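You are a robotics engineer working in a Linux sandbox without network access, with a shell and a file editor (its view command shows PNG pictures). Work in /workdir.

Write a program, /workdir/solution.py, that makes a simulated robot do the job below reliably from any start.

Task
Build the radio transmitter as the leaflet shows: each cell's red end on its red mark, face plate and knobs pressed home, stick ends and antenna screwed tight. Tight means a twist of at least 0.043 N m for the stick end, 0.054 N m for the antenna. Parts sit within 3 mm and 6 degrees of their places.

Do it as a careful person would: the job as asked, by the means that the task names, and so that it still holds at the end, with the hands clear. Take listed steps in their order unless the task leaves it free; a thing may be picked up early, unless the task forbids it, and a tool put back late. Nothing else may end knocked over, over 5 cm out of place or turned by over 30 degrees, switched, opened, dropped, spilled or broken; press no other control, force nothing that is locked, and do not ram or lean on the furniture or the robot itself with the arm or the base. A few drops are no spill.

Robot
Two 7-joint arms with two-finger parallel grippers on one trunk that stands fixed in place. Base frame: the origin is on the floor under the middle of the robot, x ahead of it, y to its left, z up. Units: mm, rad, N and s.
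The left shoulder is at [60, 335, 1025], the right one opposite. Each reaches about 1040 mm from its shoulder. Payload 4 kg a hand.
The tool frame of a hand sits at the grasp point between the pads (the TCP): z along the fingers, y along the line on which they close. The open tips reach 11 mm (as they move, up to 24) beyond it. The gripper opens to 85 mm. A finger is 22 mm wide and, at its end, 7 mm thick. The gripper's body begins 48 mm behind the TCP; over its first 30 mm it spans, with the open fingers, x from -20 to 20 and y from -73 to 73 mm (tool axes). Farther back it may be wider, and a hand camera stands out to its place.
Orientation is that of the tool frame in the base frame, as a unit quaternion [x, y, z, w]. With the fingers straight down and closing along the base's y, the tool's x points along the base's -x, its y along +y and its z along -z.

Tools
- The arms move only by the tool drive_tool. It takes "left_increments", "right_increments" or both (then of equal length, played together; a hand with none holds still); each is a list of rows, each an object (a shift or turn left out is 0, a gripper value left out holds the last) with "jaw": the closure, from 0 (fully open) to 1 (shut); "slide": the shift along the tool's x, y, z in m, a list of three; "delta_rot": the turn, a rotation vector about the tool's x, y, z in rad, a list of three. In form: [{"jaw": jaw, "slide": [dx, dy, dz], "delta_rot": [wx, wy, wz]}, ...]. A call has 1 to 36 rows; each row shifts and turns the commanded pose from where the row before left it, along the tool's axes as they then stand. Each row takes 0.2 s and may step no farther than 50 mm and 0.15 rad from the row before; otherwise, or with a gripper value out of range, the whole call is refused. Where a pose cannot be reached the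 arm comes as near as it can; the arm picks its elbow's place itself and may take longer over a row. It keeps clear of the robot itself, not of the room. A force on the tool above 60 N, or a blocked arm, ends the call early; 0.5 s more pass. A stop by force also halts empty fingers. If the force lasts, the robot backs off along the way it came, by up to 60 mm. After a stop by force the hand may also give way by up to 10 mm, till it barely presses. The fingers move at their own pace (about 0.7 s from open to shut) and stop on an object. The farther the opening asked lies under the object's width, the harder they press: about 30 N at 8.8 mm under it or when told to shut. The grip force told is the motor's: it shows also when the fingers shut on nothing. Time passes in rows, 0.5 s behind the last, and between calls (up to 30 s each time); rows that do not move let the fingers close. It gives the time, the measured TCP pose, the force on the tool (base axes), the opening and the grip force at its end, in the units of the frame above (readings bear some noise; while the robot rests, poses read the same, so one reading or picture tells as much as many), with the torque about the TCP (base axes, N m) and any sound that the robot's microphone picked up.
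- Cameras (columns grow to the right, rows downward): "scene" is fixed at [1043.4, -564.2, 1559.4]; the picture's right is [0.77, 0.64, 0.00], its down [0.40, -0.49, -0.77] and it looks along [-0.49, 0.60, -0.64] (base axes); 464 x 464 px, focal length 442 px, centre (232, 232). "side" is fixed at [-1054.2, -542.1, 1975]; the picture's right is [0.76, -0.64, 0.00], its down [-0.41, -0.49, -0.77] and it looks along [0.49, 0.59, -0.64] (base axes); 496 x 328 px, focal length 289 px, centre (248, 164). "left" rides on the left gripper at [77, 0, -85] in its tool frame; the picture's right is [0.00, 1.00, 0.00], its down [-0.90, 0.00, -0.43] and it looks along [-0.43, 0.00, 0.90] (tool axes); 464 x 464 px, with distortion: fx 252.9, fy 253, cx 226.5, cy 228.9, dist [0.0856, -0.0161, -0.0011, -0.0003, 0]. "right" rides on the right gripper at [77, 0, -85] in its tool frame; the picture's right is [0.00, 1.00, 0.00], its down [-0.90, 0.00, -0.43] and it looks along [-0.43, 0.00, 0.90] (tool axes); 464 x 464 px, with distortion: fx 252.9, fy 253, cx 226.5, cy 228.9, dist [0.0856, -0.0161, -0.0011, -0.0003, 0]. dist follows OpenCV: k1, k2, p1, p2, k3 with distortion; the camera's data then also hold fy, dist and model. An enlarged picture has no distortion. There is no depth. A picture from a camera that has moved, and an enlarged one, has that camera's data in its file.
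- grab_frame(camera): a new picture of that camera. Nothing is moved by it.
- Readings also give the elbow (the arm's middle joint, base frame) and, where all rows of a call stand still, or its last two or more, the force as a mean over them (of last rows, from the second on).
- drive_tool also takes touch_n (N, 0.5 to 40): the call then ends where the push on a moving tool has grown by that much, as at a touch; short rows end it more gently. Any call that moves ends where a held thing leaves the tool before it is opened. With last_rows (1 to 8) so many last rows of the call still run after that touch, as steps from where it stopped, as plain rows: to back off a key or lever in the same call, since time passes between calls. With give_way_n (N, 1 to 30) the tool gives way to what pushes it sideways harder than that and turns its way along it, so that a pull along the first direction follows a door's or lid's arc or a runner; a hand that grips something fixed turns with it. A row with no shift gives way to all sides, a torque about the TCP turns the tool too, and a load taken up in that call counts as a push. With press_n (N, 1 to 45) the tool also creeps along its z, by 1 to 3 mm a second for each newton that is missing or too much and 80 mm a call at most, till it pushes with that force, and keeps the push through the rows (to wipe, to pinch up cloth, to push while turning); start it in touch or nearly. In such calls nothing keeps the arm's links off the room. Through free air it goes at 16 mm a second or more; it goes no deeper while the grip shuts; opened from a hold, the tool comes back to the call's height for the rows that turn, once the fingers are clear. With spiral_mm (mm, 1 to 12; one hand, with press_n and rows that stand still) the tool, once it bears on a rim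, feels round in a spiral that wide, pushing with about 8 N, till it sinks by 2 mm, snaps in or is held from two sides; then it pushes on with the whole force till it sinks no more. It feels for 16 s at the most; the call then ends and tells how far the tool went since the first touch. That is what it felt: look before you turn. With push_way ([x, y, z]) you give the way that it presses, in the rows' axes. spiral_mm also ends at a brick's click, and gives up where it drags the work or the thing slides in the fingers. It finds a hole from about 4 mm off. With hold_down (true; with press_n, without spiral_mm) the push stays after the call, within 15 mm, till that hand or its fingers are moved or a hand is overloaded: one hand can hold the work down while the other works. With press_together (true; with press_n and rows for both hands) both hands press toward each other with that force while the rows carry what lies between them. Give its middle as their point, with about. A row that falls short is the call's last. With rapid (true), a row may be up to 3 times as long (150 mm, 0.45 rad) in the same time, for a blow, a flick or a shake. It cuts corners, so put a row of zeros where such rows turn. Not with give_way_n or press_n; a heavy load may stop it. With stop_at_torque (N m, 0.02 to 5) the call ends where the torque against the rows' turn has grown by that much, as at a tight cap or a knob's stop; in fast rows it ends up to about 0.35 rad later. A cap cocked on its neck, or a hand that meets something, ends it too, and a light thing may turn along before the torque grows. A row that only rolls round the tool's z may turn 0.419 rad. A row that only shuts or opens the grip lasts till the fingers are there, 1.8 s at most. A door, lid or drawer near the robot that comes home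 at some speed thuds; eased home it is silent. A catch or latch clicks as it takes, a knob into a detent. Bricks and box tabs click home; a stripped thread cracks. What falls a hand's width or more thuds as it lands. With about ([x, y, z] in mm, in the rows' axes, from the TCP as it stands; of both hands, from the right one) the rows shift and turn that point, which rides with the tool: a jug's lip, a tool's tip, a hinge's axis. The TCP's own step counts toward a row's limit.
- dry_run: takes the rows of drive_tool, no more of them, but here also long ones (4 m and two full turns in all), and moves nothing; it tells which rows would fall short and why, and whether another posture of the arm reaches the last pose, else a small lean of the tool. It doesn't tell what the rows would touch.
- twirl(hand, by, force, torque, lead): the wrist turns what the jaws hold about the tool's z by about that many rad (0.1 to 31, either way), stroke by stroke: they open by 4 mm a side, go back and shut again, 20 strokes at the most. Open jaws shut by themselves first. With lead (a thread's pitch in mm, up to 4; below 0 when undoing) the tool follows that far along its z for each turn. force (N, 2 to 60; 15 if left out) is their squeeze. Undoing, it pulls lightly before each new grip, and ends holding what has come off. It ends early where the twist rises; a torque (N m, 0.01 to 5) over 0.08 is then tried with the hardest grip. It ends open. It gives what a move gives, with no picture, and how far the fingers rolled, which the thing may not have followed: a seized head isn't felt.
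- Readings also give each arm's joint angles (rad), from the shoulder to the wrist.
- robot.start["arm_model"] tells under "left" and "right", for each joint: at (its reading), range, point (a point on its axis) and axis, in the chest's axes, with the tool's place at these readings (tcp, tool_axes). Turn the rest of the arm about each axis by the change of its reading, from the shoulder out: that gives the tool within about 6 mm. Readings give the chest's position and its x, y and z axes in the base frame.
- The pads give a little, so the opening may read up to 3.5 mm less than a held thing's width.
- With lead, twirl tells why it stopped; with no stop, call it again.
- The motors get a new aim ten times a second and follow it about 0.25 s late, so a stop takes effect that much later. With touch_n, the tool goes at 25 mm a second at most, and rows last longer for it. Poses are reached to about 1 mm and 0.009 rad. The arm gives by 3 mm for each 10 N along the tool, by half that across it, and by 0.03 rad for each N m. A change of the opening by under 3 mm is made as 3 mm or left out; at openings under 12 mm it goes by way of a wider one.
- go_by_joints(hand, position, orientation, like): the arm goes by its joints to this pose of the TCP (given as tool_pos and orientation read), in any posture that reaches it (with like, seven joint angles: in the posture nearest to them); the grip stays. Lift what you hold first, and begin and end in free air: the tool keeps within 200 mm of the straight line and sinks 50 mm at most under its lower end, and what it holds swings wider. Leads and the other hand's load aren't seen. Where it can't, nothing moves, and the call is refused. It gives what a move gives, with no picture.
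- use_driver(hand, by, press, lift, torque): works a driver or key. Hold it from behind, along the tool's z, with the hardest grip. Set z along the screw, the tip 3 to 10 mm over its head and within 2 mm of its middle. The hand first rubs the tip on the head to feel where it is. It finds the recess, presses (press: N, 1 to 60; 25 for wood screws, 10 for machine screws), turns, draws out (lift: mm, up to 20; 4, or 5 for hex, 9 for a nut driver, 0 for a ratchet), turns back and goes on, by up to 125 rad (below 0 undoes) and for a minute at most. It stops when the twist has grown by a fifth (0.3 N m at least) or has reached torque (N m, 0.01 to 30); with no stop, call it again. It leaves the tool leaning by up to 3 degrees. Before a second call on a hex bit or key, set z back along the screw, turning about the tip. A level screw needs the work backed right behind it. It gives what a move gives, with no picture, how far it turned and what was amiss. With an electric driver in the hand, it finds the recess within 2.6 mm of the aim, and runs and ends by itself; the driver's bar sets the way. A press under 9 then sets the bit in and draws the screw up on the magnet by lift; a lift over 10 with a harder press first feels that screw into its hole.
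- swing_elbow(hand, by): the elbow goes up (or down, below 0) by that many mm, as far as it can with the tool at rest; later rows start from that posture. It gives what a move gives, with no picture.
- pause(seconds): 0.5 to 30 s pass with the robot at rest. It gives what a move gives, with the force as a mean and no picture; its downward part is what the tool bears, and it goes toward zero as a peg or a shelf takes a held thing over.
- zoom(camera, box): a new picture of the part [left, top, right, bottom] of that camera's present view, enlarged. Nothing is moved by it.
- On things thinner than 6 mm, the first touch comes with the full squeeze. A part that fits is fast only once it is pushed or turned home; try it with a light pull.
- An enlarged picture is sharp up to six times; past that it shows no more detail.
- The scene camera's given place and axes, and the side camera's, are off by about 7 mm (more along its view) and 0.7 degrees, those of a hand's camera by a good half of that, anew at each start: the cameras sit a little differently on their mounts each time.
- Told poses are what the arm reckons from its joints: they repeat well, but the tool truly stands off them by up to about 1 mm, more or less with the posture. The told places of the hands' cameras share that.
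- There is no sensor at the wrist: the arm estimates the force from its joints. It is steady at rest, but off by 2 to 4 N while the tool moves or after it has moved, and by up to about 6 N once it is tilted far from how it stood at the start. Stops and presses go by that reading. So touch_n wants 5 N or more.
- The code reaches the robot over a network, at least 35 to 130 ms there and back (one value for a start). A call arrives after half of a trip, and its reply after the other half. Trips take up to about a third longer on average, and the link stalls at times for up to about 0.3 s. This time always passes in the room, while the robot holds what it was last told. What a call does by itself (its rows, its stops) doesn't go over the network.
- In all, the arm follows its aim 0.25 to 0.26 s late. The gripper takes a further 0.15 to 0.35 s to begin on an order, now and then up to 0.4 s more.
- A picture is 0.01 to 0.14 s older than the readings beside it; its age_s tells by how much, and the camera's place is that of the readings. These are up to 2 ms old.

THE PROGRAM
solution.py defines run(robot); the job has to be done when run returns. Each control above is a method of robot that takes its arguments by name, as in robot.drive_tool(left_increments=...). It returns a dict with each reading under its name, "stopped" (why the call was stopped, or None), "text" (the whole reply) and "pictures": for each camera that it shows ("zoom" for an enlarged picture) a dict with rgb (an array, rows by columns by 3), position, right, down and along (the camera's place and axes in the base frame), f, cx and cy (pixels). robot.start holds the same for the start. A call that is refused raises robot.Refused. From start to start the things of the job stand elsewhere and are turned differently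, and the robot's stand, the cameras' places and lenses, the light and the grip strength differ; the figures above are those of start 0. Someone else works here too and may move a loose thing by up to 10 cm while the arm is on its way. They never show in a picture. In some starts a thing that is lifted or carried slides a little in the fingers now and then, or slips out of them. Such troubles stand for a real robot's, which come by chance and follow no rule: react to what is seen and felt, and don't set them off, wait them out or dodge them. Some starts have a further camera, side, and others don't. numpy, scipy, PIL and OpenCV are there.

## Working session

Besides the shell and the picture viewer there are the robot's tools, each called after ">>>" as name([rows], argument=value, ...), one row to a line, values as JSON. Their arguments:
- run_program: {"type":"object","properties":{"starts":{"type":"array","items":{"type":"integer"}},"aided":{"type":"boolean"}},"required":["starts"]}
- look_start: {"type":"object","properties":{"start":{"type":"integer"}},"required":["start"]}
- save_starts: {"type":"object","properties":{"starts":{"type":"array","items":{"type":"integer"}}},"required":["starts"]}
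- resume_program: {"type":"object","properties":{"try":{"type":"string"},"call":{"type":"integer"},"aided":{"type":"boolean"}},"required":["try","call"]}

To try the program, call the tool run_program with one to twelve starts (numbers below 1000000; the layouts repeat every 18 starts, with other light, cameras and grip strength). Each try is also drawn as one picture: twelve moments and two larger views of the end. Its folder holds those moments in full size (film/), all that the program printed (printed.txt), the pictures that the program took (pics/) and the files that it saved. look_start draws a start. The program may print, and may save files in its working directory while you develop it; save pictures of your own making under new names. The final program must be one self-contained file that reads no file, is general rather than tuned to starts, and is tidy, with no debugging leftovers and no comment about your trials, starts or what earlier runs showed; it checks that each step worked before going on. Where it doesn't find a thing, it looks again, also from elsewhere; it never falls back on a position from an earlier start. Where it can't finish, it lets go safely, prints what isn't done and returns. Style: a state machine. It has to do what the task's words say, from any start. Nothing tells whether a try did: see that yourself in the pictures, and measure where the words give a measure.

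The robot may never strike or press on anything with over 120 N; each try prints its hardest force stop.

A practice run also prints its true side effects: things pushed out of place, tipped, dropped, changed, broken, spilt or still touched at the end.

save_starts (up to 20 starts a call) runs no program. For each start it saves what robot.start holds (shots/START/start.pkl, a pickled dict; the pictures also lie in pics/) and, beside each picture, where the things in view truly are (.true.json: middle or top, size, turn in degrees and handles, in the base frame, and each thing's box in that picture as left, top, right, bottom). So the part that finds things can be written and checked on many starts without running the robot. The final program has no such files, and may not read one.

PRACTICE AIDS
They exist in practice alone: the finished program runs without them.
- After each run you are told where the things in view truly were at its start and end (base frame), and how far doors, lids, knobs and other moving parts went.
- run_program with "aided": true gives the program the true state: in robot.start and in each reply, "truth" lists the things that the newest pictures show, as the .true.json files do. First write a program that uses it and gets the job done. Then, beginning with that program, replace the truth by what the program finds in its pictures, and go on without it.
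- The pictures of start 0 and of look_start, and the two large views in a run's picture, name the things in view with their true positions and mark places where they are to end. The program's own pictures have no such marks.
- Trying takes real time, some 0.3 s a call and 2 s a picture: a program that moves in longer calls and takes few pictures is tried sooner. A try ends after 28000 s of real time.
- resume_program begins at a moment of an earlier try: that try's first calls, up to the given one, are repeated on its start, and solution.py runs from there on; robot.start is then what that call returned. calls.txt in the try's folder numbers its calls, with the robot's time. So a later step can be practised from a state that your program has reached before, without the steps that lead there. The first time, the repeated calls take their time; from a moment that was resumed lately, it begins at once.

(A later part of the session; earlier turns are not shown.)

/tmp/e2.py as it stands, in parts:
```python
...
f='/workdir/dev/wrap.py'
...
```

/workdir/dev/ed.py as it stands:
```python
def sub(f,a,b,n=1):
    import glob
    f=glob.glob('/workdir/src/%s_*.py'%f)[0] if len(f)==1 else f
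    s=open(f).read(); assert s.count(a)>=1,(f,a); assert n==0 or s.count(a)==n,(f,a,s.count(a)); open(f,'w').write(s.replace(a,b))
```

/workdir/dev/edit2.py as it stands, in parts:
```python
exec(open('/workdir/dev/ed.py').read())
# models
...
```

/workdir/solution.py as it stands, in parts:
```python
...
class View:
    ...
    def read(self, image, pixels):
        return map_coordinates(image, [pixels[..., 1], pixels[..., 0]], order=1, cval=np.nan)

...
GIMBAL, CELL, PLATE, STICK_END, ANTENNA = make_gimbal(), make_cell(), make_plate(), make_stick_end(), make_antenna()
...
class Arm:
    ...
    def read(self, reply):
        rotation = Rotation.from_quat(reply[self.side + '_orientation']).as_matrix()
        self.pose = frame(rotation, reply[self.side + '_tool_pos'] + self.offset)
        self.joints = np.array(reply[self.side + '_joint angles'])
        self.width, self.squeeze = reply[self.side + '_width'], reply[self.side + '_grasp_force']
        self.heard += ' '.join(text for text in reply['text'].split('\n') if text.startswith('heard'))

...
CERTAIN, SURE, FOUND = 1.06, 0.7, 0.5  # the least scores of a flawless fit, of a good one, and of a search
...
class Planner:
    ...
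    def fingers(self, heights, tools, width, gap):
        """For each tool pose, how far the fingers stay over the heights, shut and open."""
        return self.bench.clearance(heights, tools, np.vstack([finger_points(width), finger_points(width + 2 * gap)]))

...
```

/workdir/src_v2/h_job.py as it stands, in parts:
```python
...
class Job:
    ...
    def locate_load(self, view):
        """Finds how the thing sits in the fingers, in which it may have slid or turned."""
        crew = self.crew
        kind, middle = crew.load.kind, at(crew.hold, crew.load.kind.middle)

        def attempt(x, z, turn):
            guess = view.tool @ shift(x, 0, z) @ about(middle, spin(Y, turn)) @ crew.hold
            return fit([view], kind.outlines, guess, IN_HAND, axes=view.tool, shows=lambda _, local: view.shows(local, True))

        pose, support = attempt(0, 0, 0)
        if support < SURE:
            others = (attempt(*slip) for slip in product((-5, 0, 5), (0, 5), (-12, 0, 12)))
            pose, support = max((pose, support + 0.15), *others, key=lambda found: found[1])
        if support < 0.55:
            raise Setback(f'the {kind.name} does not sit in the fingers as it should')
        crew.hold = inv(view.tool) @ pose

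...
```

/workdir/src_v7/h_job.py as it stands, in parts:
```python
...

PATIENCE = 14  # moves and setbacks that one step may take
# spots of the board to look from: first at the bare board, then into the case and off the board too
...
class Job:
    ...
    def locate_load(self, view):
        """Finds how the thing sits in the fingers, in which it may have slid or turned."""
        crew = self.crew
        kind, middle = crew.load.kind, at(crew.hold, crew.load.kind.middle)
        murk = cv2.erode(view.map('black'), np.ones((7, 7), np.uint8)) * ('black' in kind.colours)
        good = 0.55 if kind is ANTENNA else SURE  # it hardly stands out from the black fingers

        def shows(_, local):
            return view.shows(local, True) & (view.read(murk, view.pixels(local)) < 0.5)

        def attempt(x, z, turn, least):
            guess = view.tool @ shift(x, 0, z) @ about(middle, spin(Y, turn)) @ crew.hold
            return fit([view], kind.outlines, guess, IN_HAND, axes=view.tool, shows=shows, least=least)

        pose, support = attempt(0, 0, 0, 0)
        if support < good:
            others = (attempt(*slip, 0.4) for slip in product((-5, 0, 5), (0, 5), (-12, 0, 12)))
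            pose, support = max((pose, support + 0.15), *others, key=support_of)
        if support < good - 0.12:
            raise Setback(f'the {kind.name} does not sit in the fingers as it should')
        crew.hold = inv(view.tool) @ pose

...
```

```bash
cd /workdir && python - <<'EOF'
exec(open('/workdir/dev/ed.py').read())
sub('h',"        good = 0.55 if kind is ANTENNA else SURE  # it hardly stands out from the black fingers\n",
        "        benefit = 0.3 if kind.fastening == 'screw' else 0.15  # of the doubt; screwed parts hardly stand out there\n")
sub('h',"        if support < good:\n            others = (attempt(*slip","        if support < SURE:\n            others = (attempt(*slip")
sub('h',"max((pose, support + 0.15), *others, key=support_of)","max((pose, support + benefit), *others, key=support_of)")
sub('h',"        if support < good - 0.12:\n","        if support < SURE - 0.12:\n")
sub('h',"PATIENCE = 14 ","PATIENCE = 20 ")
EOF
python - <<'EOF'
import re
p='/workdir/src/h_job.py'; s=open(p).read()
s=s.replace("""        \"\"\"Finds how the thing sits in the fingers, in which it may have slid or turned.\"\"\"
""","""        \"\"\"Finds how the thing sits in the fingers, in which it may have slid or turned.

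        The hold that is expected gets the benefit of the doubt; more so with the screwed parts,
        which hardly stand out between the black fingers.
        \"\"\"
""").replace("0.15  # of the doubt; screwed parts hardly stand out there","0.15")
open(p,'w').write(s)
EOF
dev/build.sh final && diff bench/final_v7.py solution.py; python -m pyflakes solution.py 2>&1 | head; python -c "import solution"; awk 'length>120' solution.py | wc -l; cp -r src src_v8; cp solution.py bench/final_v8.py; md5sum solution.py
```

```text
2129 solution.py
1628c1628
< PATIENCE = 14  # moves and setbacks that one step may take
---
> PATIENCE = 20  # moves and setbacks that one step may take
1861c1861,1865
<         """Finds how the thing sits in the fingers, in which it may have slid or turned."""
---
>         """Finds how the thing sits in the fingers, in which it may have slid or turned.
> 
>         The hold that is expected gets the benefit of the doubt; more so with the screwed parts,
>         which hardly stand out between the black fingers.
>         """
1865c1869
<         good = 0.55 if kind is ANTENNA else SURE  # it hardly stands out from the black fingers
---
>         benefit = 0.3 if kind.fastening == 'screw' else 0.15
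1875c1879
<         if support < good:
---
>         if support < SURE:
1877,1878c1881,1882
<             pose, support = max((pose, support + 0.15), *others, key=support_of)
<         if support < good - 0.12:
---
>             pose, support = max((pose, support + benefit), *others, key=support_of)
>         if support < SURE - 0.12:
python3.13: No module named pyflakes
0
301ba1ef532a67f62324b5217047a25e  solution.py
```

>>> run_program(starts=[138,139,140,141,142,143,144,145,146,147,148,149], aided=false)

```text
start 138: the program ran to its end; ended at 1478 s after 644 calls; force stops 0; side effects: none; picture: runs/034_start138/film.png
truly, at the start (base frame, mm): stick gimbal middle [522.0, -43.0, 778.0], turned 109.0 degrees; stick gimbal middle [782.0, -265.0, 778.0], turned 56.0 degrees; radio module middle [705.0, -320.0, 762.0], turned -6.0 degrees; display module middle [696.0, -256.0, 765.0], turned 170.0 degrees; round cell middle [570.0, -254.0, 761.0], turned 0.0 degrees; round cell middle [570.0, -316.0, 761.0], turned -180.0 degrees; stick end middle [822.0, -191.0, 752.0], turned -126.0 degrees; stick end middle [633.0, -346.0, 759.0], turned -35.0 degrees; trim knob middle [558.0, 265.0, 748.0], turned -2.0 degrees; trim knob middle [533.0, -155.0, 760.0], turned 46.0 degrees; face plate middle [710.0, 150.0, 774.0], turned -90.0 degrees; menu knob middle [666.0, -171.0, 760.0], turned 103.0 degrees; antenna middle [780.0, -327.0, 796.0], turned -90.0 degrees; transmitter case middle [685.0, -55.0, 775.0], turned -90.0 degrees; transmitter building board middle [665.0, -55.0, 752.0], turned -90.0 degrees; gear grease jar middle [590.0, 320.0, 769.0], turned -90.0 degrees
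truly, at the end (base frame, mm): stick gimbal middle [716.0, -8.0, 782.0], turned 89.0 degrees; stick gimbal middle [716.0, -102.0, 782.0], turned 179.0 degrees; radio module middle [715.0, -54.0, 766.0], turned 90.0 degrees; display module middle [621.0, -49.0, 769.0], turned -90.0 degrees; round cell middle [665.0, -94.0, 771.0], turned -90.0 degrees; stick end middle [716.0, -8.0, 811.0], turned 167.0 degrees; stick end middle [716.0, -102.0, 811.0], turned 122.0 degrees; trim knob middle [759.0, -117.0, 797.0], turned -87.0 degrees; trim knob middle [759.0, 7.0, 797.0], turned -48.0 degrees; face plate middle [686.0, -54.0, 795.0], turned -90.0 degrees; menu knob middle [622.0, -116.0, 797.0], turned -113.0 degrees; antenna middle [760.0, -55.0, 832.0], turned -30.0 degrees; gear grease jar middle [590.0, 320.0, 769.0], turned -90.0 degrees; canopy polish bottle middle [665.0, 320.0, 789.0], turned -90.0 degrees; folded teal t-shirt middle [638.0, -485.0, 771.0], turned -89.0 degrees; folded teal t-shirt middle [647.0, -492.0, 750.0], turned -91.0 degrees
The transmitter is built.

start 139: the program ran to its end; ended at 1434 s after 618 calls; force stops 0; side effects: none; picture: runs/034_start139/film.png
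truly, at the start (base frame, mm): stick gimbal middle [835.0, -126.0, 773.0], turned -142.0 degrees; stick gimbal middle [765.0, -220.0, 778.0], turned -94.0 degrees; radio module middle [668.0, -261.0, 762.0], turned -87.0 degrees; display module middle [700.0, -165.0, 765.0], turned -93.0 degrees; round cell middle [570.0, -204.0, 761.0], turned 0.0 degrees; round cell middle [570.0, -266.0, 761.0], turned -180.0 degrees; stick end middle [549.0, 114.0, 759.0], turned -21.0 degrees; stick end middle [651.0, -217.0, 759.0], turned 139.0 degrees; trim knob middle [494.0, 262.0, 748.0], turned 89.0 degrees; trim knob middle [503.0, 202.0, 748.0], turned 92.0 degrees; face plate middle [710.0, 200.0, 774.0], turned -90.0 degrees; menu knob middle [560.0, -107.0, 760.0], turned 157.0 degrees; antenna middle [780.0, -277.0, 796.0], turned -90.0 degrees; gear grease jar middle [590.0, 370.0, 769.0], turned -90.0 degrees; transmitter building board middle [665.0, -5.0, 752.0], turned -90.0 degrees; transmitter case middle [685.0, -5.0, 775.0], turned -90.0 degrees
truly, at the end (base frame, mm): stick gimbal middle [716.0, 42.0, 782.0], turned -91.0 degrees; stick gimbal middle [715.0, -52.0, 782.0], turned -2.0 degrees; radio module middle [715.0, -5.0, 766.0], turned -90.0 degrees; display module middle [620.0, 1.0, 769.0], turned -90.0 degrees; round cell middle [664.0, 35.0, 771.0], turned -91.0 degrees; round cell middle [664.0, -45.0, 771.0], turned -91.0 degrees; stick end middle [716.0, 42.0, 811.0], turned 135.0 degrees; stick end middle [715.0, -52.0, 811.0], turned 112.0 degrees; trim knob middle [758.0, -68.0, 797.0], turned 4.0 degrees; trim knob middle [759.0, 56.0, 797.0], turned -152.0 degrees; face plate middle [685.0, -5.0, 795.0], turned -90.0 degrees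; menu knob middle [621.0, -66.0, 797.0], turned 111.0 degrees; antenna middle [759.0, -6.0, 832.0], turned -71.0 degrees; gear grease jar middle [590.0, 370.0, 769.0], turned -90.0 degrees; folded teal t-shirt middle [638.0, -435.0, 771.0], turned -89.0 degrees; canopy polish bottle middle [665.0, 370.0, 789.0], turned -90.0 degrees
carry: the left arm stopped in row 13 (left hand): the held thing left the tool; the commanded pose is now the measured one
recover: the trim knob is not where it was
The transmitter is built.

start 140: the program ran to its end; ended at 1373 s after 602 calls; force stops 0; side effects: none; picture: runs/034_start140/film.png
truly, at the start (base frame, mm): stick gimbal middle [550.0, -74.0, 778.0], turned -57.0 degrees; stick gimbal middle [643.0, -244.0, 778.0], turned -92.0 degrees; radio module middle [705.0, -270.0, 762.0], turned -6.0 degrees; display module middle [700.0, -165.0, 765.0], turned -93.0 degrees; round cell middle [570.0, -204.0, 761.0], turned 0.0 degrees; round cell middle [570.0, -266.0, 761.0], turned -180.0 degrees; stick end middle [537.0, 150.0, 759.0], turned -146.0 degrees; stick end middle [806.0, -174.0, 759.0], turned 52.0 degrees; trim knob middle [529.0, 236.0, 760.0], turned 139.0 degrees; trim knob middle [588.0, 112.0, 760.0], turned -91.0 degrees; face plate middle [710.0, 200.0, 774.0], turned -90.0 degrees; menu knob middle [530.0, 10.0, 760.0], turned 140.0 degrees; antenna middle [780.0, -277.0, 796.0], turned -90.0 degrees; folded teal t-shirt middle [638.0, -435.0, 771.0], turned -89.0 degrees; folded teal t-shirt middle [647.0, -442.0, 750.0], turned -91.0 degrees; transmitter case middle [685.0, -5.0, 775.0], turned -90.0 degrees
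truly, at the end (base frame, mm): stick gimbal middle [716.0, 42.0, 782.0], turned 89.0 degrees; stick gimbal middle [715.0, -52.0, 782.0], turned 89.0 degrees; radio module middle [715.0, -5.0, 766.0], turned 90.0 degrees; display module middle [621.0, 0.0, 769.0], turned -91.0 degrees; round cell middle [664.0, 36.0, 771.0], turned -91.0 degrees; round cell middle [663.0, -44.0, 771.0], turned -91.0 degrees; stick end middle [716.0, 42.0, 811.0], turned -179.0 degrees; stick end middle [715.0, -52.0, 811.0], turned 59.0 degrees; trim knob middle [757.0, -68.0, 797.0], turned 109.0 degrees; trim knob middle [759.0, 56.0, 797.0], turned -174.0 degrees; face plate middle [685.0, -5.0, 795.0], turned -91.0 degrees; menu knob middle [620.0, -66.0, 797.0], turned 147.0 degrees; antenna middle [759.0, -6.0, 832.0], turned -2.0 degrees; gear grease jar middle [590.0, 370.0, 769.0], turned -90.0 degrees; folded teal t-shirt middle [638.0, -435.0, 771.0], turned -89.0 degrees; canopy polish bottle middle [665.0, 370.0, 789.0], turned -90.0 degrees
pick: the trim knob is not where it was
carry: the left arm stopped in row 9 (left hand): the held thing left the tool; the commanded pose is now the measured one
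recover: the trim knob is not where it was
The transmitter is built.

start 141: the program ran to its end; ended at 1327 s after 573 calls; force stops 0; side effects: none; picture: runs/034_start141/film.png
truly, at the start (base frame, mm): stick gimbal middle [838.0, 21.0, 772.0], turned -106.0 degrees; stick gimbal middle [765.0, -170.0, 778.0], turned -94.0 degrees; radio module middle [704.0, -197.0, 762.0], turned -3.0 degrees; display module middle [700.0, -137.0, 765.0], turned -27.0 degrees; round cell middle [570.0, -154.0, 761.0], turned 0.0 degrees; round cell middle [570.0, -216.0, 761.0], turned -180.0 degrees; stick end middle [594.0, 159.0, 759.0], turned 127.0 degrees; stick end middle [643.0, -192.0, 759.0], turned 180.0 degrees; trim knob middle [550.0, 297.0, 760.0], turned 33.0 degrees; trim knob middle [521.0, 169.0, 760.0], turned -61.0 degrees; face plate middle [710.0, 250.0, 774.0], turned -90.0 degrees; menu knob middle [545.0, 224.0, 760.0], turned -111.0 degrees; antenna middle [780.0, -227.0, 796.0], turned -90.0 degrees; gear grease jar middle [590.0, 420.0, 769.0], turned -90.0 degrees; canopy polish bottle middle [665.0, 420.0, 789.0], turned -90.0 degrees; transmitter building board middle [665.0, 45.0, 752.0], turned -90.0 degrees
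truly, at the end (base frame, mm): stick gimbal middle [716.0, 91.0, 782.0], turned -91.0 degrees; stick gimbal middle [716.0, -3.0, 782.0], turned -1.0 degrees; radio module middle [716.0, 44.0, 766.0], turned 90.0 degrees; display module middle [621.0, 49.0, 769.0], turned -90.0 degrees; round cell middle [665.0, 83.0, 771.0], turned -90.0 degrees; round cell middle [665.0, 5.0, 771.0], turned -90.0 degrees; stick end middle [716.0, 91.0, 811.0], turned 67.0 degrees; stick end middle [716.0, -3.0, 811.0], turned -176.0 degrees; trim knob middle [759.0, -18.0, 797.0], turned 139.0 degrees; trim knob middle [759.0, 106.0, 797.0], turned -66.0 degrees; face plate middle [686.0, 44.0, 795.0], turned -90.0 degrees; menu knob middle [622.0, -18.0, 797.0], turned -138.0 degrees; antenna middle [760.0, 44.0, 832.0], turned -42.0 degrees; gear grease jar middle [590.0, 420.0, 769.0], turned -90.0 degrees; folded teal t-shirt middle [638.0, -385.0, 771.0], turned -89.0 degrees; canopy polish bottle middle [665.0, 420.0, 789.0], turned -90.0 degrees
The transmitter is built.

start 142: the program ran to its end; ended at 1377 s after 614 calls; force stops 0; side effects: none; picture: runs/034_start142/film.png
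truly, at the start (base frame, mm): stick gimbal middle [830.0, 88.0, 774.0], turned 27.0 degrees; stick gimbal middle [802.0, -169.0, 778.0], turned 155.0 degrees; radio module middle [638.0, -139.0, 762.0], turned -115.0 degrees; display module middle [700.0, -115.0, 765.0], turned -93.0 degrees; round cell middle [570.0, -154.0, 761.0], turned 0.0 degrees; round cell middle [570.0, -216.0, 761.0], turned -180.0 degrees; stick end middle [593.0, 184.0, 759.0], turned -50.0 degrees; stick end middle [694.0, -174.0, 759.0], turned -10.0 degrees; trim knob middle [560.0, 327.0, 760.0], turned 124.0 degrees; trim knob middle [543.0, 227.0, 760.0], turned -104.0 degrees; face plate middle [710.0, 250.0, 774.0], turned -90.0 degrees; menu knob middle [526.0, 53.0, 760.0], turned 85.0 degrees; antenna middle [780.0, -227.0, 796.0], turned -90.0 degrees; gear grease jar middle [590.0, 420.0, 769.0], turned -90.0 degrees; canopy polish bottle middle [665.0, 420.0, 789.0], turned -90.0 degrees; transmitter building board middle [665.0, 45.0, 752.0], turned -90.0 degrees
truly, at the end (base frame, mm): stick gimbal middle [716.0, 92.0, 782.0], turned 0.0 degrees; stick gimbal middle [716.0, -2.0, 782.0], turned -90.0 degrees; radio module middle [716.0, 45.0, 766.0], turned 90.0 degrees; display module middle [622.0, 51.0, 769.0], turned -90.0 degrees; round cell middle [665.0, 85.0, 771.0], turned -90.0 degrees; round cell middle [665.0, 5.0, 771.0], turned -90.0 degrees; stick end middle [716.0, 92.0, 811.0], turned 133.0 degrees; stick end middle [716.0, -2.0, 811.0], turned -135.0 degrees; trim knob middle [759.0, -16.0, 797.0], turned 47.0 degrees; trim knob middle [759.0, 108.0, 797.0], turned 56.0 degrees; face plate middle [686.0, 46.0, 795.0], turned -90.0 degrees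; menu knob middle [622.0, -16.0, 797.0], turned 61.0 degrees; antenna middle [760.0, 46.0, 832.0], turned -4.0 degrees; gear grease jar middle [590.0, 420.0, 769.0], turned -90.0 degrees; folded teal t-shirt middle [638.0, -385.0, 771.0], turned -89.0 degrees; canopy polish bottle middle [665.0, 420.0, 789.0], turned -90.0 degrees
pick: the fingers did not close on the trim knob
inspect: the trim knob is not where it was
The transmitter is built.

start 143: the program ran to its end; ended at 1516 s after 677 calls; force stops 0; side effects: none; picture: runs/034_start143/film.png
truly, at the start (base frame, mm): stick gimbal middle [503.0, 42.0, 774.0], turned -23.0 degrees; stick gimbal middle [794.0, -75.0, 778.0], turned -168.0 degrees; radio module middle [705.0, -170.0, 762.0], turned -6.0 degrees; display module middle [700.0, -65.0, 765.0], turned -93.0 degrees; round cell middle [570.0, -104.0, 761.0], turned 0.0 degrees; round cell middle [570.0, -166.0, 761.0], turned -180.0 degrees; stick end middle [589.0, -37.0, 759.0], turned 83.0 degrees; stick end middle [657.0, -158.0, 759.0], turned -100.0 degrees; trim knob middle [589.0, 383.0, 760.0], turned 97.0 degrees; trim knob middle [548.0, 205.0, 760.0], turned -107.0 degrees; face plate middle [710.0, 300.0, 774.0], turned -90.0 degrees; menu knob middle [526.0, 100.0, 760.0], turned 79.0 degrees; antenna middle [780.0, -177.0, 796.0], turned -90.0 degrees; gear grease jar middle [590.0, 470.0, 769.0], turned -90.0 degrees; transmitter building board middle [665.0, 95.0, 752.0], turned -90.0 degrees; transmitter case middle [685.0, 95.0, 775.0], turned -90.0 degrees
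truly, at the end (base frame, mm): stick gimbal middle [716.0, 46.0, 782.0], turned 90.0 degrees; stick gimbal middle [716.0, 140.0, 782.0], turned 180.0 degrees; radio module middle [716.0, 94.0, 766.0], turned 90.0 degrees; display module middle [621.0, 99.0, 769.0], turned -90.0 degrees; round cell middle [666.0, 133.0, 771.0], turned -90.0 degrees; stick end middle [716.0, 140.0, 811.0], turned -151.0 degrees; stick end middle [716.0, 46.0, 811.0], turned -3.0 degrees; trim knob middle [759.0, 32.0, 797.0], turned -1.0 degrees; trim knob middle [759.0, 156.0, 797.0], turned 10.0 degrees; face plate middle [686.0, 94.0, 795.0], turned -90.0 degrees; menu knob middle [622.0, 32.0, 797.0], turned -167.0 degrees; antenna middle [760.0, 94.0, 832.0], turned -52.0 degrees; gear grease jar middle [590.0, 470.0, 769.0], turned -90.0 degrees; folded teal t-shirt middle [638.0, -335.0, 771.0], turned -89.0 degrees; canopy polish bottle middle [665.0, 470.0, 789.0], turned -90.0 degrees; folded teal t-shirt middle [647.0, -342.0, 750.0], turned -91.0 degrees
carry: the right arm stopped in row 10 (right hand): the held thing left the tool; the commanded pose is now the measured one
recover: the stick end is not where it was
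carry: the left arm stopped in row 12 (left hand): the held thing left the tool; the commanded pose is now the measured one
recover: the menu knob is not where it was
The transmitter is built.

start 144: the program ran to its end; ended at 1364 s after 609 calls; force stops 0; side effects: none; picture: runs/034_start144/film.png
truly, at the start (base frame, mm): stick gimbal middle [528.0, -151.0, 778.0], turned 56.0 degrees; stick gimbal middle [765.0, -220.0, 778.0], turned -94.0 degrees; radio module middle [705.0, -270.0, 762.0], turned -6.0 degrees; display module middle [689.0, -192.0, 765.0], turned -43.0 degrees; round cell middle [570.0, -204.0, 761.0], turned 0.0 degrees; round cell middle [570.0, -266.0, 761.0], turned -180.0 degrees; stick end middle [609.0, -127.0, 759.0], turned 28.0 degrees; stick end middle [660.0, -277.0, 759.0], turned 163.0 degrees; trim knob middle [534.0, 237.0, 760.0], turned 114.0 degrees; trim knob middle [597.0, 191.0, 760.0], turned 18.0 degrees; face plate middle [710.0, 200.0, 774.0], turned -90.0 degrees; menu knob middle [565.0, 22.0, 760.0], turned 162.0 degrees; antenna middle [780.0, -277.0, 796.0], turned -90.0 degrees; folded teal t-shirt middle [638.0, -435.0, 771.0], turned -89.0 degrees; folded teal t-shirt middle [647.0, -442.0, 750.0], turned -91.0 degrees; gear grease jar middle [590.0, 370.0, 769.0], turned -90.0 degrees
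truly, at the end (base frame, mm): stick gimbal middle [715.0, -52.0, 782.0], turned -1.0 degrees; stick gimbal middle [716.0, 42.0, 782.0], turned -1.0 degrees; radio module middle [716.0, -5.0, 766.0], turned 89.0 degrees; display module middle [621.0, 0.0, 769.0], turned -90.0 degrees; round cell middle [665.0, 36.0, 771.0], turned -90.0 degrees; stick end middle [716.0, 42.0, 811.0], turned -143.0 degrees; stick end middle [715.0, -52.0, 811.0], turned -130.0 degrees; trim knob middle [758.0, -67.0, 797.0], turned -131.0 degrees; trim knob middle [759.0, 57.0, 797.0], turned 23.0 degrees; face plate middle [685.0, -5.0, 795.0], turned -90.0 degrees; menu knob middle [621.0, -67.0, 797.0], turned -139.0 degrees; antenna middle [759.0, -5.0, 832.0], turned -29.0 degrees; gear grease jar middle [590.0, 370.0, 769.0], turned -90.0 degrees; folded teal t-shirt middle [638.0, -435.0, 771.0], turned -89.0 degrees; canopy polish bottle middle [665.0, 370.0, 789.0], turned -90.0 degrees; folded teal t-shirt middle [647.0, -442.0, 750.0], turned -91.0 degrees
pick: the left arm stopped in row 3 (left hand): the held thing left the tool; the commanded pose is now the measured one
recover: the trim knob is not where it was
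The transmitter is built.

start 145: the program ran to its end; ended at 1259 s after 567 calls; force stops 0; side effects: none; picture: runs/034_start145/film.png
truly, at the start (base frame, mm): stick gimbal middle [736.0, -82.0, 778.0], turned 32.0 degrees; stick gimbal middle [806.0, -167.0, 778.0], turned -31.0 degrees; radio module middle [726.0, -208.0, 762.0], turned -30.0 degrees; display module middle [699.0, -144.0, 765.0], turned -8.0 degrees; round cell middle [570.0, -154.0, 761.0], turned 0.0 degrees; round cell middle [570.0, -216.0, 761.0], turned -180.0 degrees; stick end middle [565.0, 0.0, 759.0], turned 52.0 degrees; stick end middle [533.0, -118.0, 759.0], turned 107.0 degrees; trim knob middle [529.0, 323.0, 760.0], turned -123.0 degrees; trim knob middle [592.0, 187.0, 760.0], turned -162.0 degrees; face plate middle [710.0, 250.0, 774.0], turned -90.0 degrees; menu knob middle [533.0, 108.0, 760.0], turned -136.0 degrees; antenna middle [780.0, -227.0, 796.0], turned -90.0 degrees; transmitter case middle [685.0, 45.0, 775.0], turned -90.0 degrees; transmitter building board middle [665.0, 45.0, 752.0], turned -90.0 degrees; folded teal t-shirt middle [638.0, -385.0, 771.0], turned -89.0 degrees
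truly, at the end (base frame, mm): stick gimbal middle [716.0, 90.0, 782.0], turned 90.0 degrees; stick gimbal middle [715.0, -3.0, 782.0], turned 90.0 degrees; radio module middle [716.0, 44.0, 766.0], turned 89.0 degrees; display module middle [621.0, 50.0, 769.0], turned -90.0 degrees; round cell middle [665.0, 84.0, 771.0], turned -91.0 degrees; stick end middle [716.0, 90.0, 811.0], turned 62.0 degrees; stick end middle [715.0, -3.0, 811.0], turned -128.0 degrees; trim knob middle [759.0, -18.0, 797.0], turned 177.0 degrees; trim knob middle [759.0, 106.0, 797.0], turned -18.0 degrees; face plate middle [686.0, 44.0, 795.0], turned -90.0 degrees; menu knob middle [622.0, -18.0, 797.0], turned -39.0 degrees; antenna middle [760.0, 44.0, 832.0], turned -5.0 degrees; gear grease jar middle [590.0, 420.0, 769.0], turned -90.0 degrees; folded teal t-shirt middle [638.0, -385.0, 771.0], turned -89.0 degrees; canopy polish bottle middle [665.0, 420.0, 789.0], turned -90.0 degrees; folded teal t-shirt middle [647.0, -392.0, 750.0], turned -91.0 degrees
The transmitter is built.

start 146: the program ran to its end; ended at 1505 s after 646 calls; force stops 0; side effects: none; picture: runs/034_start146/film.png
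truly, at the start (base frame, mm): stick gimbal middle [830.0, -77.0, 774.0], turned 131.0 degrees; stick gimbal middle [708.0, -202.0, 778.0], turned 155.0 degrees; radio module middle [632.0, -189.0, 762.0], turned 174.0 degrees; display module middle [700.0, -115.0, 765.0], turned -93.0 degrees; round cell middle [570.0, -154.0, 761.0], turned 0.0 degrees; round cell middle [570.0, -216.0, 761.0], turned -180.0 degrees; stick end middle [564.0, -64.0, 759.0], turned 66.0 degrees; stick end middle [801.0, -140.0, 759.0], turned 26.0 degrees; trim knob middle [537.0, 368.0, 748.0], turned 0.0 degrees; trim knob middle [528.0, 197.0, 760.0], turned 60.0 degrees; face plate middle [710.0, 250.0, 774.0], turned -90.0 degrees; menu knob middle [521.0, -2.0, 760.0], turned 96.0 degrees; antenna middle [780.0, -227.0, 796.0], turned -90.0 degrees; folded teal t-shirt middle [638.0, -385.0, 771.0], turned -89.0 degrees; folded teal t-shirt middle [647.0, -392.0, 750.0], turned -91.0 degrees; transmitter building board middle [665.0, 45.0, 752.0], turned -90.0 degrees
truly, at the end (base frame, mm): stick gimbal middle [716.0, 91.0, 782.0], turned 179.0 degrees; stick gimbal middle [716.0, -3.0, 782.0], turned -91.0 degrees; radio module middle [716.0, 44.0, 766.0], turned 90.0 degrees; display module middle [621.0, 49.0, 769.0], turned -90.0 degrees; round cell middle [665.0, 84.0, 771.0], turned -90.0 degrees; round cell middle [666.0, 5.0, 771.0], turned -90.0 degrees; stick end middle [716.0, 91.0, 811.0], turned -128.0 degrees; stick end middle [716.0, -3.0, 811.0], turned 179.0 degrees; trim knob middle [759.0, -18.0, 797.0], turned -166.0 degrees; trim knob middle [759.0, 106.0, 797.0], turned -179.0 degrees; face plate middle [686.0, 44.0, 795.0], turned -90.0 degrees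; menu knob middle [622.0, -18.0, 797.0], turned -108.0 degrees; antenna middle [760.0, 44.0, 832.0], turned -47.0 degrees; gear grease jar middle [590.0, 420.0, 769.0], turned -90.0 degrees; folded teal t-shirt middle [638.0, -385.0, 771.0], turned -89.0 degrees; canopy polish bottle middle [665.0, 420.0, 789.0], turned -90.0 degrees
The transmitter is built.

start 147: the program ran to its end; ended at 1352 s after 581 calls; force stops 0; side effects: none; picture: runs/034_start147/film.png
truly, at the start (base frame, mm): stick gimbal middle [835.0, 2.0, 773.0], turned 49.0 degrees; stick gimbal middle [792.0, -119.0, 778.0], turned 35.0 degrees; radio module middle [688.0, -192.0, 762.0], turned 41.0 degrees; display module middle [700.0, -115.0, 765.0], turned -93.0 degrees; round cell middle [570.0, -154.0, 761.0], turned 0.0 degrees; round cell middle [570.0, -216.0, 761.0], turned -180.0 degrees; stick end middle [582.0, -85.0, 759.0], turned -114.0 degrees; stick end middle [634.0, -241.0, 759.0], turned -17.0 degrees; trim knob middle [575.0, 340.0, 760.0], turned -30.0 degrees; trim knob middle [565.0, 252.0, 760.0], turned -90.0 degrees; face plate middle [710.0, 250.0, 774.0], turned -90.0 degrees; menu knob middle [556.0, 32.0, 760.0], turned 169.0 degrees; antenna middle [780.0, -227.0, 796.0], turned -90.0 degrees; folded teal t-shirt middle [638.0, -385.0, 771.0], turned -89.0 degrees; folded teal t-shirt middle [647.0, -392.0, 750.0], turned -91.0 degrees; transmitter case middle [685.0, 45.0, 775.0], turned -90.0 degrees
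truly, at the end (base frame, mm): stick gimbal middle [716.0, 92.0, 782.0], turned -1.0 degrees; stick gimbal middle [715.0, -2.0, 782.0], turned 89.0 degrees; radio module middle [715.0, 45.0, 766.0], turned 89.0 degrees; display module middle [621.0, 51.0, 769.0], turned -91.0 degrees; round cell middle [664.0, 85.0, 771.0], turned -91.0 degrees; round cell middle [664.0, 6.0, 771.0], turned -91.0 degrees; stick end middle [716.0, 92.0, 811.0], turned 65.0 degrees; stick end middle [715.0, -2.0, 811.0], turned -128.0 degrees; trim knob middle [758.0, -17.0, 797.0], turned -127.0 degrees; trim knob middle [759.0, 107.0, 797.0], turned 53.0 degrees; face plate middle [685.0, 45.0, 795.0], turned -91.0 degrees; menu knob middle [621.0, -16.0, 797.0], turned -55.0 degrees; antenna middle [759.0, 45.0, 832.0], turned -57.0 degrees; gear grease jar middle [590.0, 420.0, 769.0], turned -90.0 degrees; folded teal t-shirt middle [638.0, -385.0, 771.0], turned -89.0 degrees; canopy polish bottle middle [665.0, 420.0, 789.0], turned -90.0 degrees
The transmitter is built.

start 148: the program ran to its end; ended at 1334 s after 609 calls; force stops 0; side effects: none; picture: runs/034_start148/film.png
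truly, at the start (base frame, mm): stick gimbal middle [574.0, -102.0, 778.0], turned -99.0 degrees; stick gimbal middle [765.0, -170.0, 778.0], turned -94.0 degrees; radio module middle [652.0, -187.0, 762.0], turned -106.0 degrees; display module middle [658.0, -117.0, 765.0], turned 79.0 degrees; round cell middle [570.0, -154.0, 761.0], turned 0.0 degrees; round cell middle [570.0, -216.0, 761.0], turned -180.0 degrees; stick end middle [588.0, 204.0, 759.0], turned 175.0 degrees; stick end middle [833.0, -159.0, 747.0], turned -26.0 degrees; trim knob middle [522.0, 332.0, 760.0], turned 176.0 degrees; trim knob middle [523.0, 278.0, 760.0], turned -127.0 degrees; face plate middle [710.0, 250.0, 774.0], turned -90.0 degrees; menu knob middle [545.0, 186.0, 760.0], turned -54.0 degrees; antenna middle [780.0, -227.0, 796.0], turned -90.0 degrees; gear grease jar middle [590.0, 420.0, 769.0], turned -90.0 degrees; folded teal t-shirt middle [638.0, -385.0, 771.0], turned -89.0 degrees; canopy polish bottle middle [665.0, 420.0, 789.0], turned -90.0 degrees
truly, at the end (base frame, mm): stick gimbal middle [716.0, 91.0, 782.0], turned 89.0 degrees; stick gimbal middle [715.0, -3.0, 782.0], turned -1.0 degrees; radio module middle [715.0, 44.0, 766.0], turned -91.0 degrees; display module middle [621.0, 51.0, 769.0], turned 89.0 degrees; round cell middle [664.0, 84.0, 771.0], turned -91.0 degrees; round cell middle [664.0, 5.0, 771.0], turned -91.0 degrees; stick end middle [716.0, 91.0, 811.0], turned -162.0 degrees; stick end middle [715.0, -3.0, 811.0], turned 101.0 degrees; trim knob middle [758.0, -18.0, 797.0], turned 98.0 degrees; trim knob middle [759.0, 106.0, 797.0], turned -126.0 degrees; face plate middle [685.0, 45.0, 795.0], turned -91.0 degrees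; menu knob middle [621.0, -16.0, 797.0], turned -108.0 degrees; antenna middle [759.0, 44.0, 832.0], turned -32.0 degrees; gear grease jar middle [590.0, 420.0, 769.0], turned -90.0 degrees; folded teal t-shirt middle [638.0, -385.0, 771.0], turned -89.0 degrees; canopy polish bottle middle [665.0, 420.0, 789.0], turned -90.0 degrees
The transmitter is built.

start 149: the program ran to its end; ended at 1580 s after 713 calls; force stops 0; side effects: none; picture: runs/034_start149/film.png
truly, at the start (base frame, mm): stick gimbal middle [497.0, 48.0, 772.0], turned 95.0 degrees; stick gimbal middle [806.0, -178.0, 778.0], turned 4.0 degrees; radio module middle [638.0, -140.0, 762.0], turned -16.0 degrees; display module middle [699.0, -149.0, 765.0], turned -99.0 degrees; round cell middle [570.0, -154.0, 761.0], turned 0.0 degrees; round cell middle [570.0, -216.0, 761.0], turned -180.0 degrees; stick end middle [558.0, 4.0, 759.0], turned 164.0 degrees; stick end middle [632.0, -211.0, 759.0], turned -173.0 degrees; trim knob middle [570.0, 355.0, 748.0], turned -159.0 degrees; trim knob middle [541.0, 270.0, 760.0], turned 139.0 degrees; face plate middle [710.0, 250.0, 774.0], turned -90.0 degrees; menu knob middle [543.0, 161.0, 760.0], turned 158.0 degrees; antenna middle [780.0, -227.0, 796.0], turned -90.0 degrees; gear grease jar middle [590.0, 420.0, 769.0], turned -90.0 degrees; canopy polish bottle middle [665.0, 420.0, 789.0], turned -90.0 degrees; transmitter building board middle [665.0, 45.0, 752.0], turned -90.0 degrees
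truly, at the end (base frame, mm): stick gimbal middle [716.0, 90.0, 782.0], turned 180.0 degrees; stick gimbal middle [716.0, -3.0, 782.0], turned 89.0 degrees; radio module middle [716.0, 44.0, 766.0], turned -90.0 degrees; display module middle [621.0, 49.0, 769.0], turned 90.0 degrees; round cell middle [665.0, 83.0, 771.0], turned -90.0 degrees; round cell middle [666.0, 5.0, 771.0], turned -90.0 degrees; stick end middle [716.0, 90.0, 811.0], turned 83.0 degrees; stick end middle [716.0, -3.0, 811.0], turned -125.0 degrees; trim knob middle [759.0, -18.0, 797.0], turned -93.0 degrees; trim knob middle [759.0, 106.0, 797.0], turned -76.0 degrees; face plate middle [686.0, 44.0, 795.0], turned -90.0 degrees; menu knob middle [622.0, -18.0, 797.0], turned -1.0 degrees; antenna middle [760.0, 44.0, 832.0], turned 111.0 degrees; gear grease jar middle [590.0, 420.0, 769.0], turned -90.0 degrees; folded teal t-shirt middle [638.0, -385.0, 771.0], turned -89.0 degrees; canopy polish bottle middle [665.0, 420.0, 789.0], turned -90.0 degrees
carry: the right arm stopped in row 1 (right hand): the held thing left the tool; the commanded pose is now the measured one
recover: the stick gimbal is not where it was
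carry: the right arm stopped in row 4 (right hand): the held thing left the tool; the commanded pose is now the measured one
recover: the display module is not where it was
The transmitter is built.
```

```bash
cd /workdir; cat dev/inner.py; python dev/inner.py '034_*'; grep -n "^DISPLAY = " -B14 -A10 src/c_product.py; grep -n "def leaflet" -A22 src/c_product.py
```

```text
import cv2,numpy as np,glob,json,sys
ims=[]
for d in sorted(glob.glob('runs/'+sys.argv[1])):
    fs=sorted(glob.glob(d+'/pics/*_zoom.json'),key=lambda f:int(f.split('/')[-1].split('_')[0]))
    J=[json.load(open(f)) for f in fs]
    def green(f):
        h,s,v=cv2.split(cv2.cvtColor(cv2.imread(f.replace('.json','.png')),cv2.COLOR_BGR2HSV)); return ((abs(h.astype(int)-62)<18)&(s>60)).mean()
    c=[f for f,j in list(zip(fs,J))[20:-1] if abs(j['f']-585)<60 and abs(j['position'][2]-1070)<22]; c=sorted(c,key=green)
    print(d,[f.split('/')[-1][:3] for f in c])
    ims.append(cv2.resize(cv2.imread((c or fs)[-1].replace('.json','.png')),(300,300),interpolation=cv2.INTER_AREA))
    cv2.putText(ims[-1],d[-3:],(5,18),0,0.6,(0,255,255),2)
while len(ims)%4: ims.append(0*ims[0])
cv2.imwrite('v/a.png',np.vstack([np.hstack(ims[i:i+4]) for i in range(0,len(ims),4)]))
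runs/034_start138 ['224']
runs/034_start139 ['221']
runs/034_start140 ['223']
runs/034_start141 ['250']
runs/034_start142 ['254']
runs/034_start143 ['255']
runs/034_start144 ['227']
runs/034_start145 ['231']
runs/034_start146 ['227']
runs/034_start147 ['234']
runs/034_start148 ['233']
runs/034_start149 ['387']
111-                widths=(0, 14.5, 25), holds=(20, 12, 5), turns=ROUND, entry=6,
112-                rests=(UPRIGHT, spin(Y, 87)), twins=(FLIPPED,), mark=Outline(ring(2.9, 0), 'either', -Z),
113-                fastening='screw', thread=(6, 0.8), flutes=(20, 6.7, 3, 17))
114-
115-
116-def make_antenna():
117-    rod, base = lathe((6.65, 12.5), (6.65, 42), (4.9, 85), (3, 88)), lathe((7, 0), (7, 12))
118-    outlines = [Outline(base, 'dim', keep=lambda p: p[:, 2] < 11), Outline(rod, 'dark')]
119-    return Kind('antenna', ('black',), [rod, base], outlines,
120-                widths=(0, 14, 0), holds=(30, 44), turns=ROUND, entry=8, twins=(FLIPPED,),
121-                fastening='screw', thread=(3, 1.0), flutes=(18, 6.8, 2, 10), body=lathe((7, 0), (7, 64)))
122-
123-
124-RADIO = make_module('radio module', 'yellow', half=(20, 11), height=21, face=(14, 8), long_axis=X)
125:DISPLAY = make_module('display module', 'blue', half=(12.9, 26.9), height=26, face=(10.55, 24.1), long_axis=Y)
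126-MENU_KNOB = make_knob('menu knob', 'orange', look='orange', core=13.3, radius=14.2, height=15.7)
127-TRIM_KNOB = make_knob('trim knob', 'teal', look='cool', core=8, radius=8.7, height=16.7)
128-GIMBAL, CELL, PLATE, STICK_END, ANTENNA = make_gimbal(), make_cell(), make_plate(), make_stick_end(), make_antenna()
129-
130-# The frame of the case has its origin in the middle of its underside. It has pockets (centre and
131-# half sizes) for the radio module, the gimbals and the display module, bays for the cells, posts
132-# for the knobs, and a stud for the antenna.
133-POCKETS = [((29.4, 0), 20.6, 11.6), ((30.2, 47), 21.6, 21.6), ((30.2, -47), 21.6, 21.6), ((-65.1, 5), 13.6, 27.6)]
134-BAYS = [(-21, 40), (-21, -40)]
135-POSTS = [(-64, -62.1), (73, 62.1), (73, -62.1)]
161:def leaflet(red_ends):
162-    """The seats in the leaflet's order, as kinds and poses in the case."""
163-    radio, *gimbals, display = (shift(*centre, 4) for centre, _, _ in POCKETS)
164-    cells = [shift(*bay, 19) @ spin(Z, 90 * end) @ LYING @ shift(0, 0, -32.5) for bay, end in zip(BAYS, red_ends)]
165-    return [(RADIO, radio), *((GIMBAL, pose) for pose in gimbals), *((CELL, pose) for pose in cells),
166-            (DISPLAY, display), (PLATE, shift(0, 0, 32)), *((STICK_END, pose @ shift(0, 0, 42)) for pose in gimbals),
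167-            *((kind, shift(*post, 37)) for kind, post in zip((MENU_KNOB, TRIM_KNOB, TRIM_KNOB), POSTS)),
168-            (ANTENNA, shift(*AERIAL, 36))]
169-
170-
```

View /workdir/v/a.png

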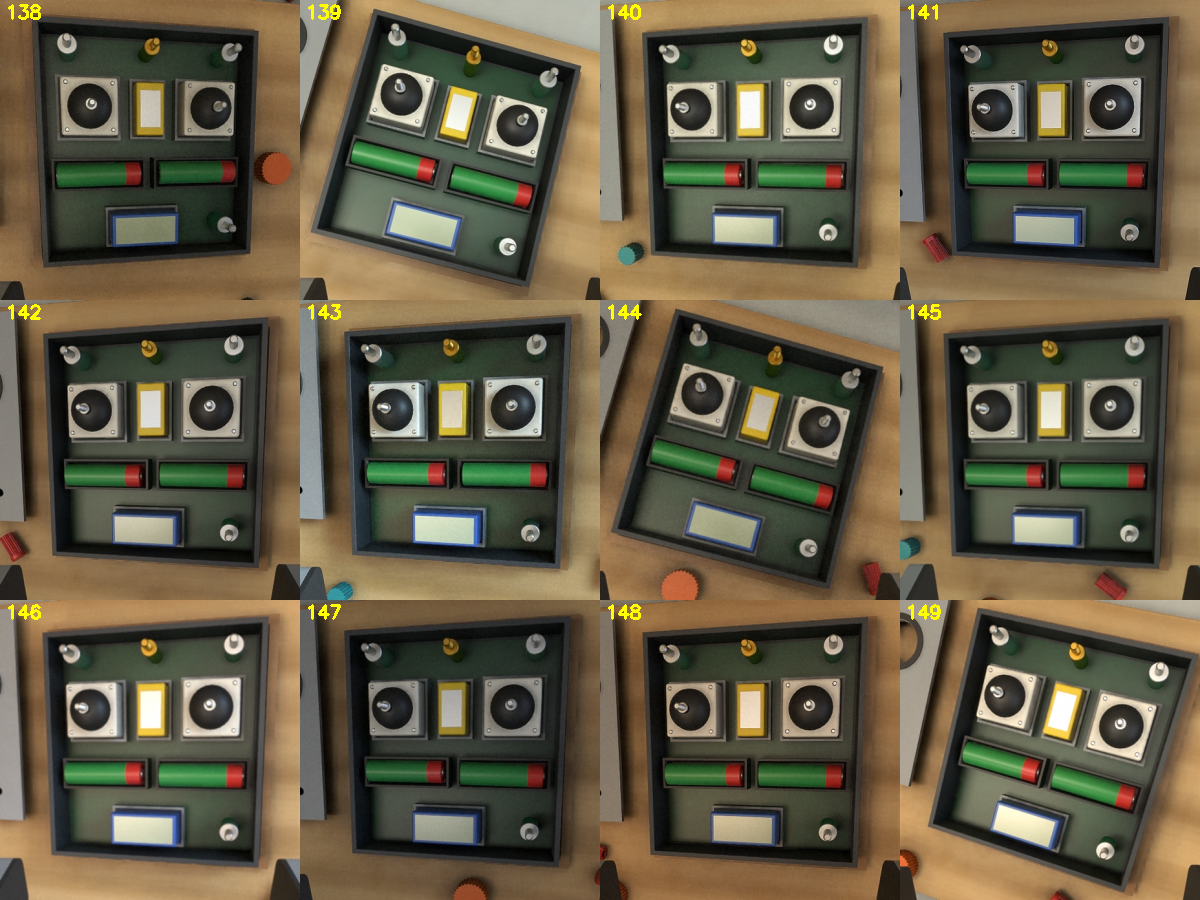

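```bash
cd /workdir && python - <<'EOF'
import cv2,numpy as np,glob
first,last=[],[]
for d in sorted(glob.glob('runs/034_*')):
    fs=sorted(glob.glob(d+'/pics/*_zoom.png'),key=lambda f:int(f.split('/')[-1].split('_')[0]))
    def green(f):
        h,s,v=cv2.split(cv2.cvtColor(cv2.imread(f),cv2.COLOR_BGR2HSV)); return ((abs(h.astype(int)-66)<25)&(s>40)).mean()
    for out,f in((first,max(fs[:8],key=green)),(last,fs[-1])):
        im=cv2.resize(cv2.imread(f),(300,300),interpolation=cv2.INTER_AREA); cv2.putText(im,d[-3:],(5,18),0,0.6,(0,255,255),2); out.append(im)
for n,ims in(('b',first),('c',last)):
    cv2.imwrite('v/%s.png'%n,np.vstack([np.hstack(ims[i:i+4]) for i in range(0,12,4)]))
EOF
cmp solution.py bench/final_v8.py && echo same; grep -n "truth\|open(\|pickle\|import " solution.py
```

```text
same
11:from dataclasses import dataclass
12:from enum import Enum, auto
13:from functools import cache
14:from itertools import product
15:from operator import itemgetter
17:import cv2
18:import numpy as np
19:from numpy.linalg import inv, norm
20:from scipy.ndimage import gaussian_filter1d, map_coordinates
21:from scipy.spatial import ConvexHull
22:from scipy.spatial.transform import Rotation
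```

View /workdir/v/b.png

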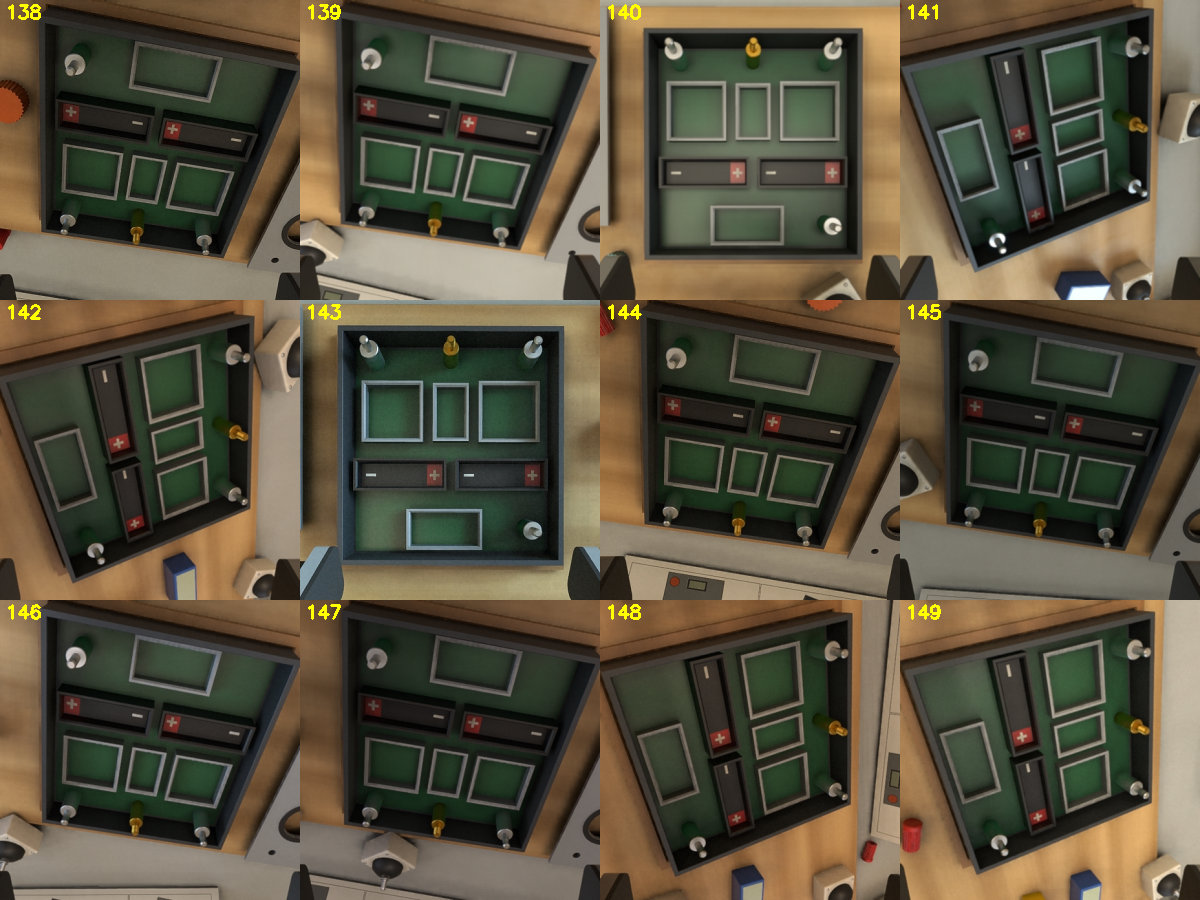

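View /workdir/v/c.png

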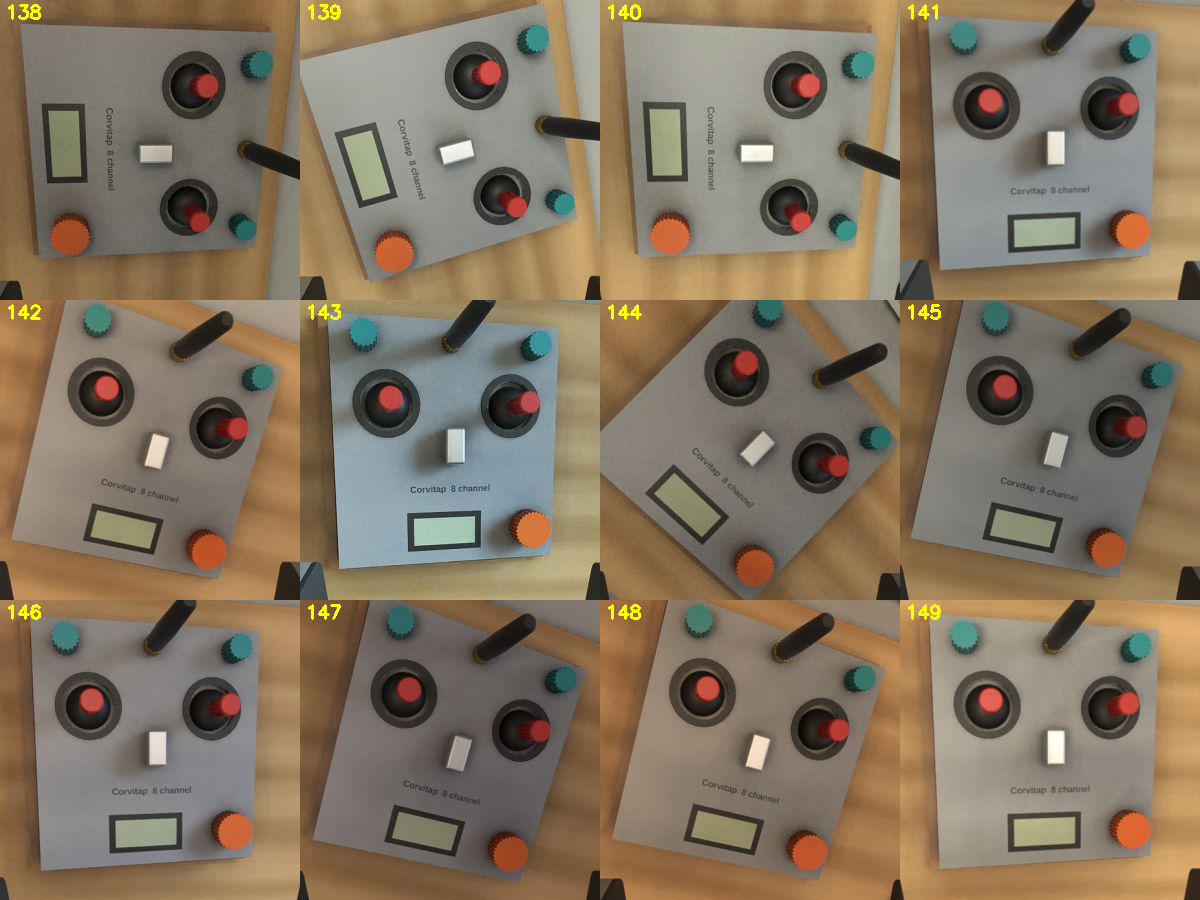

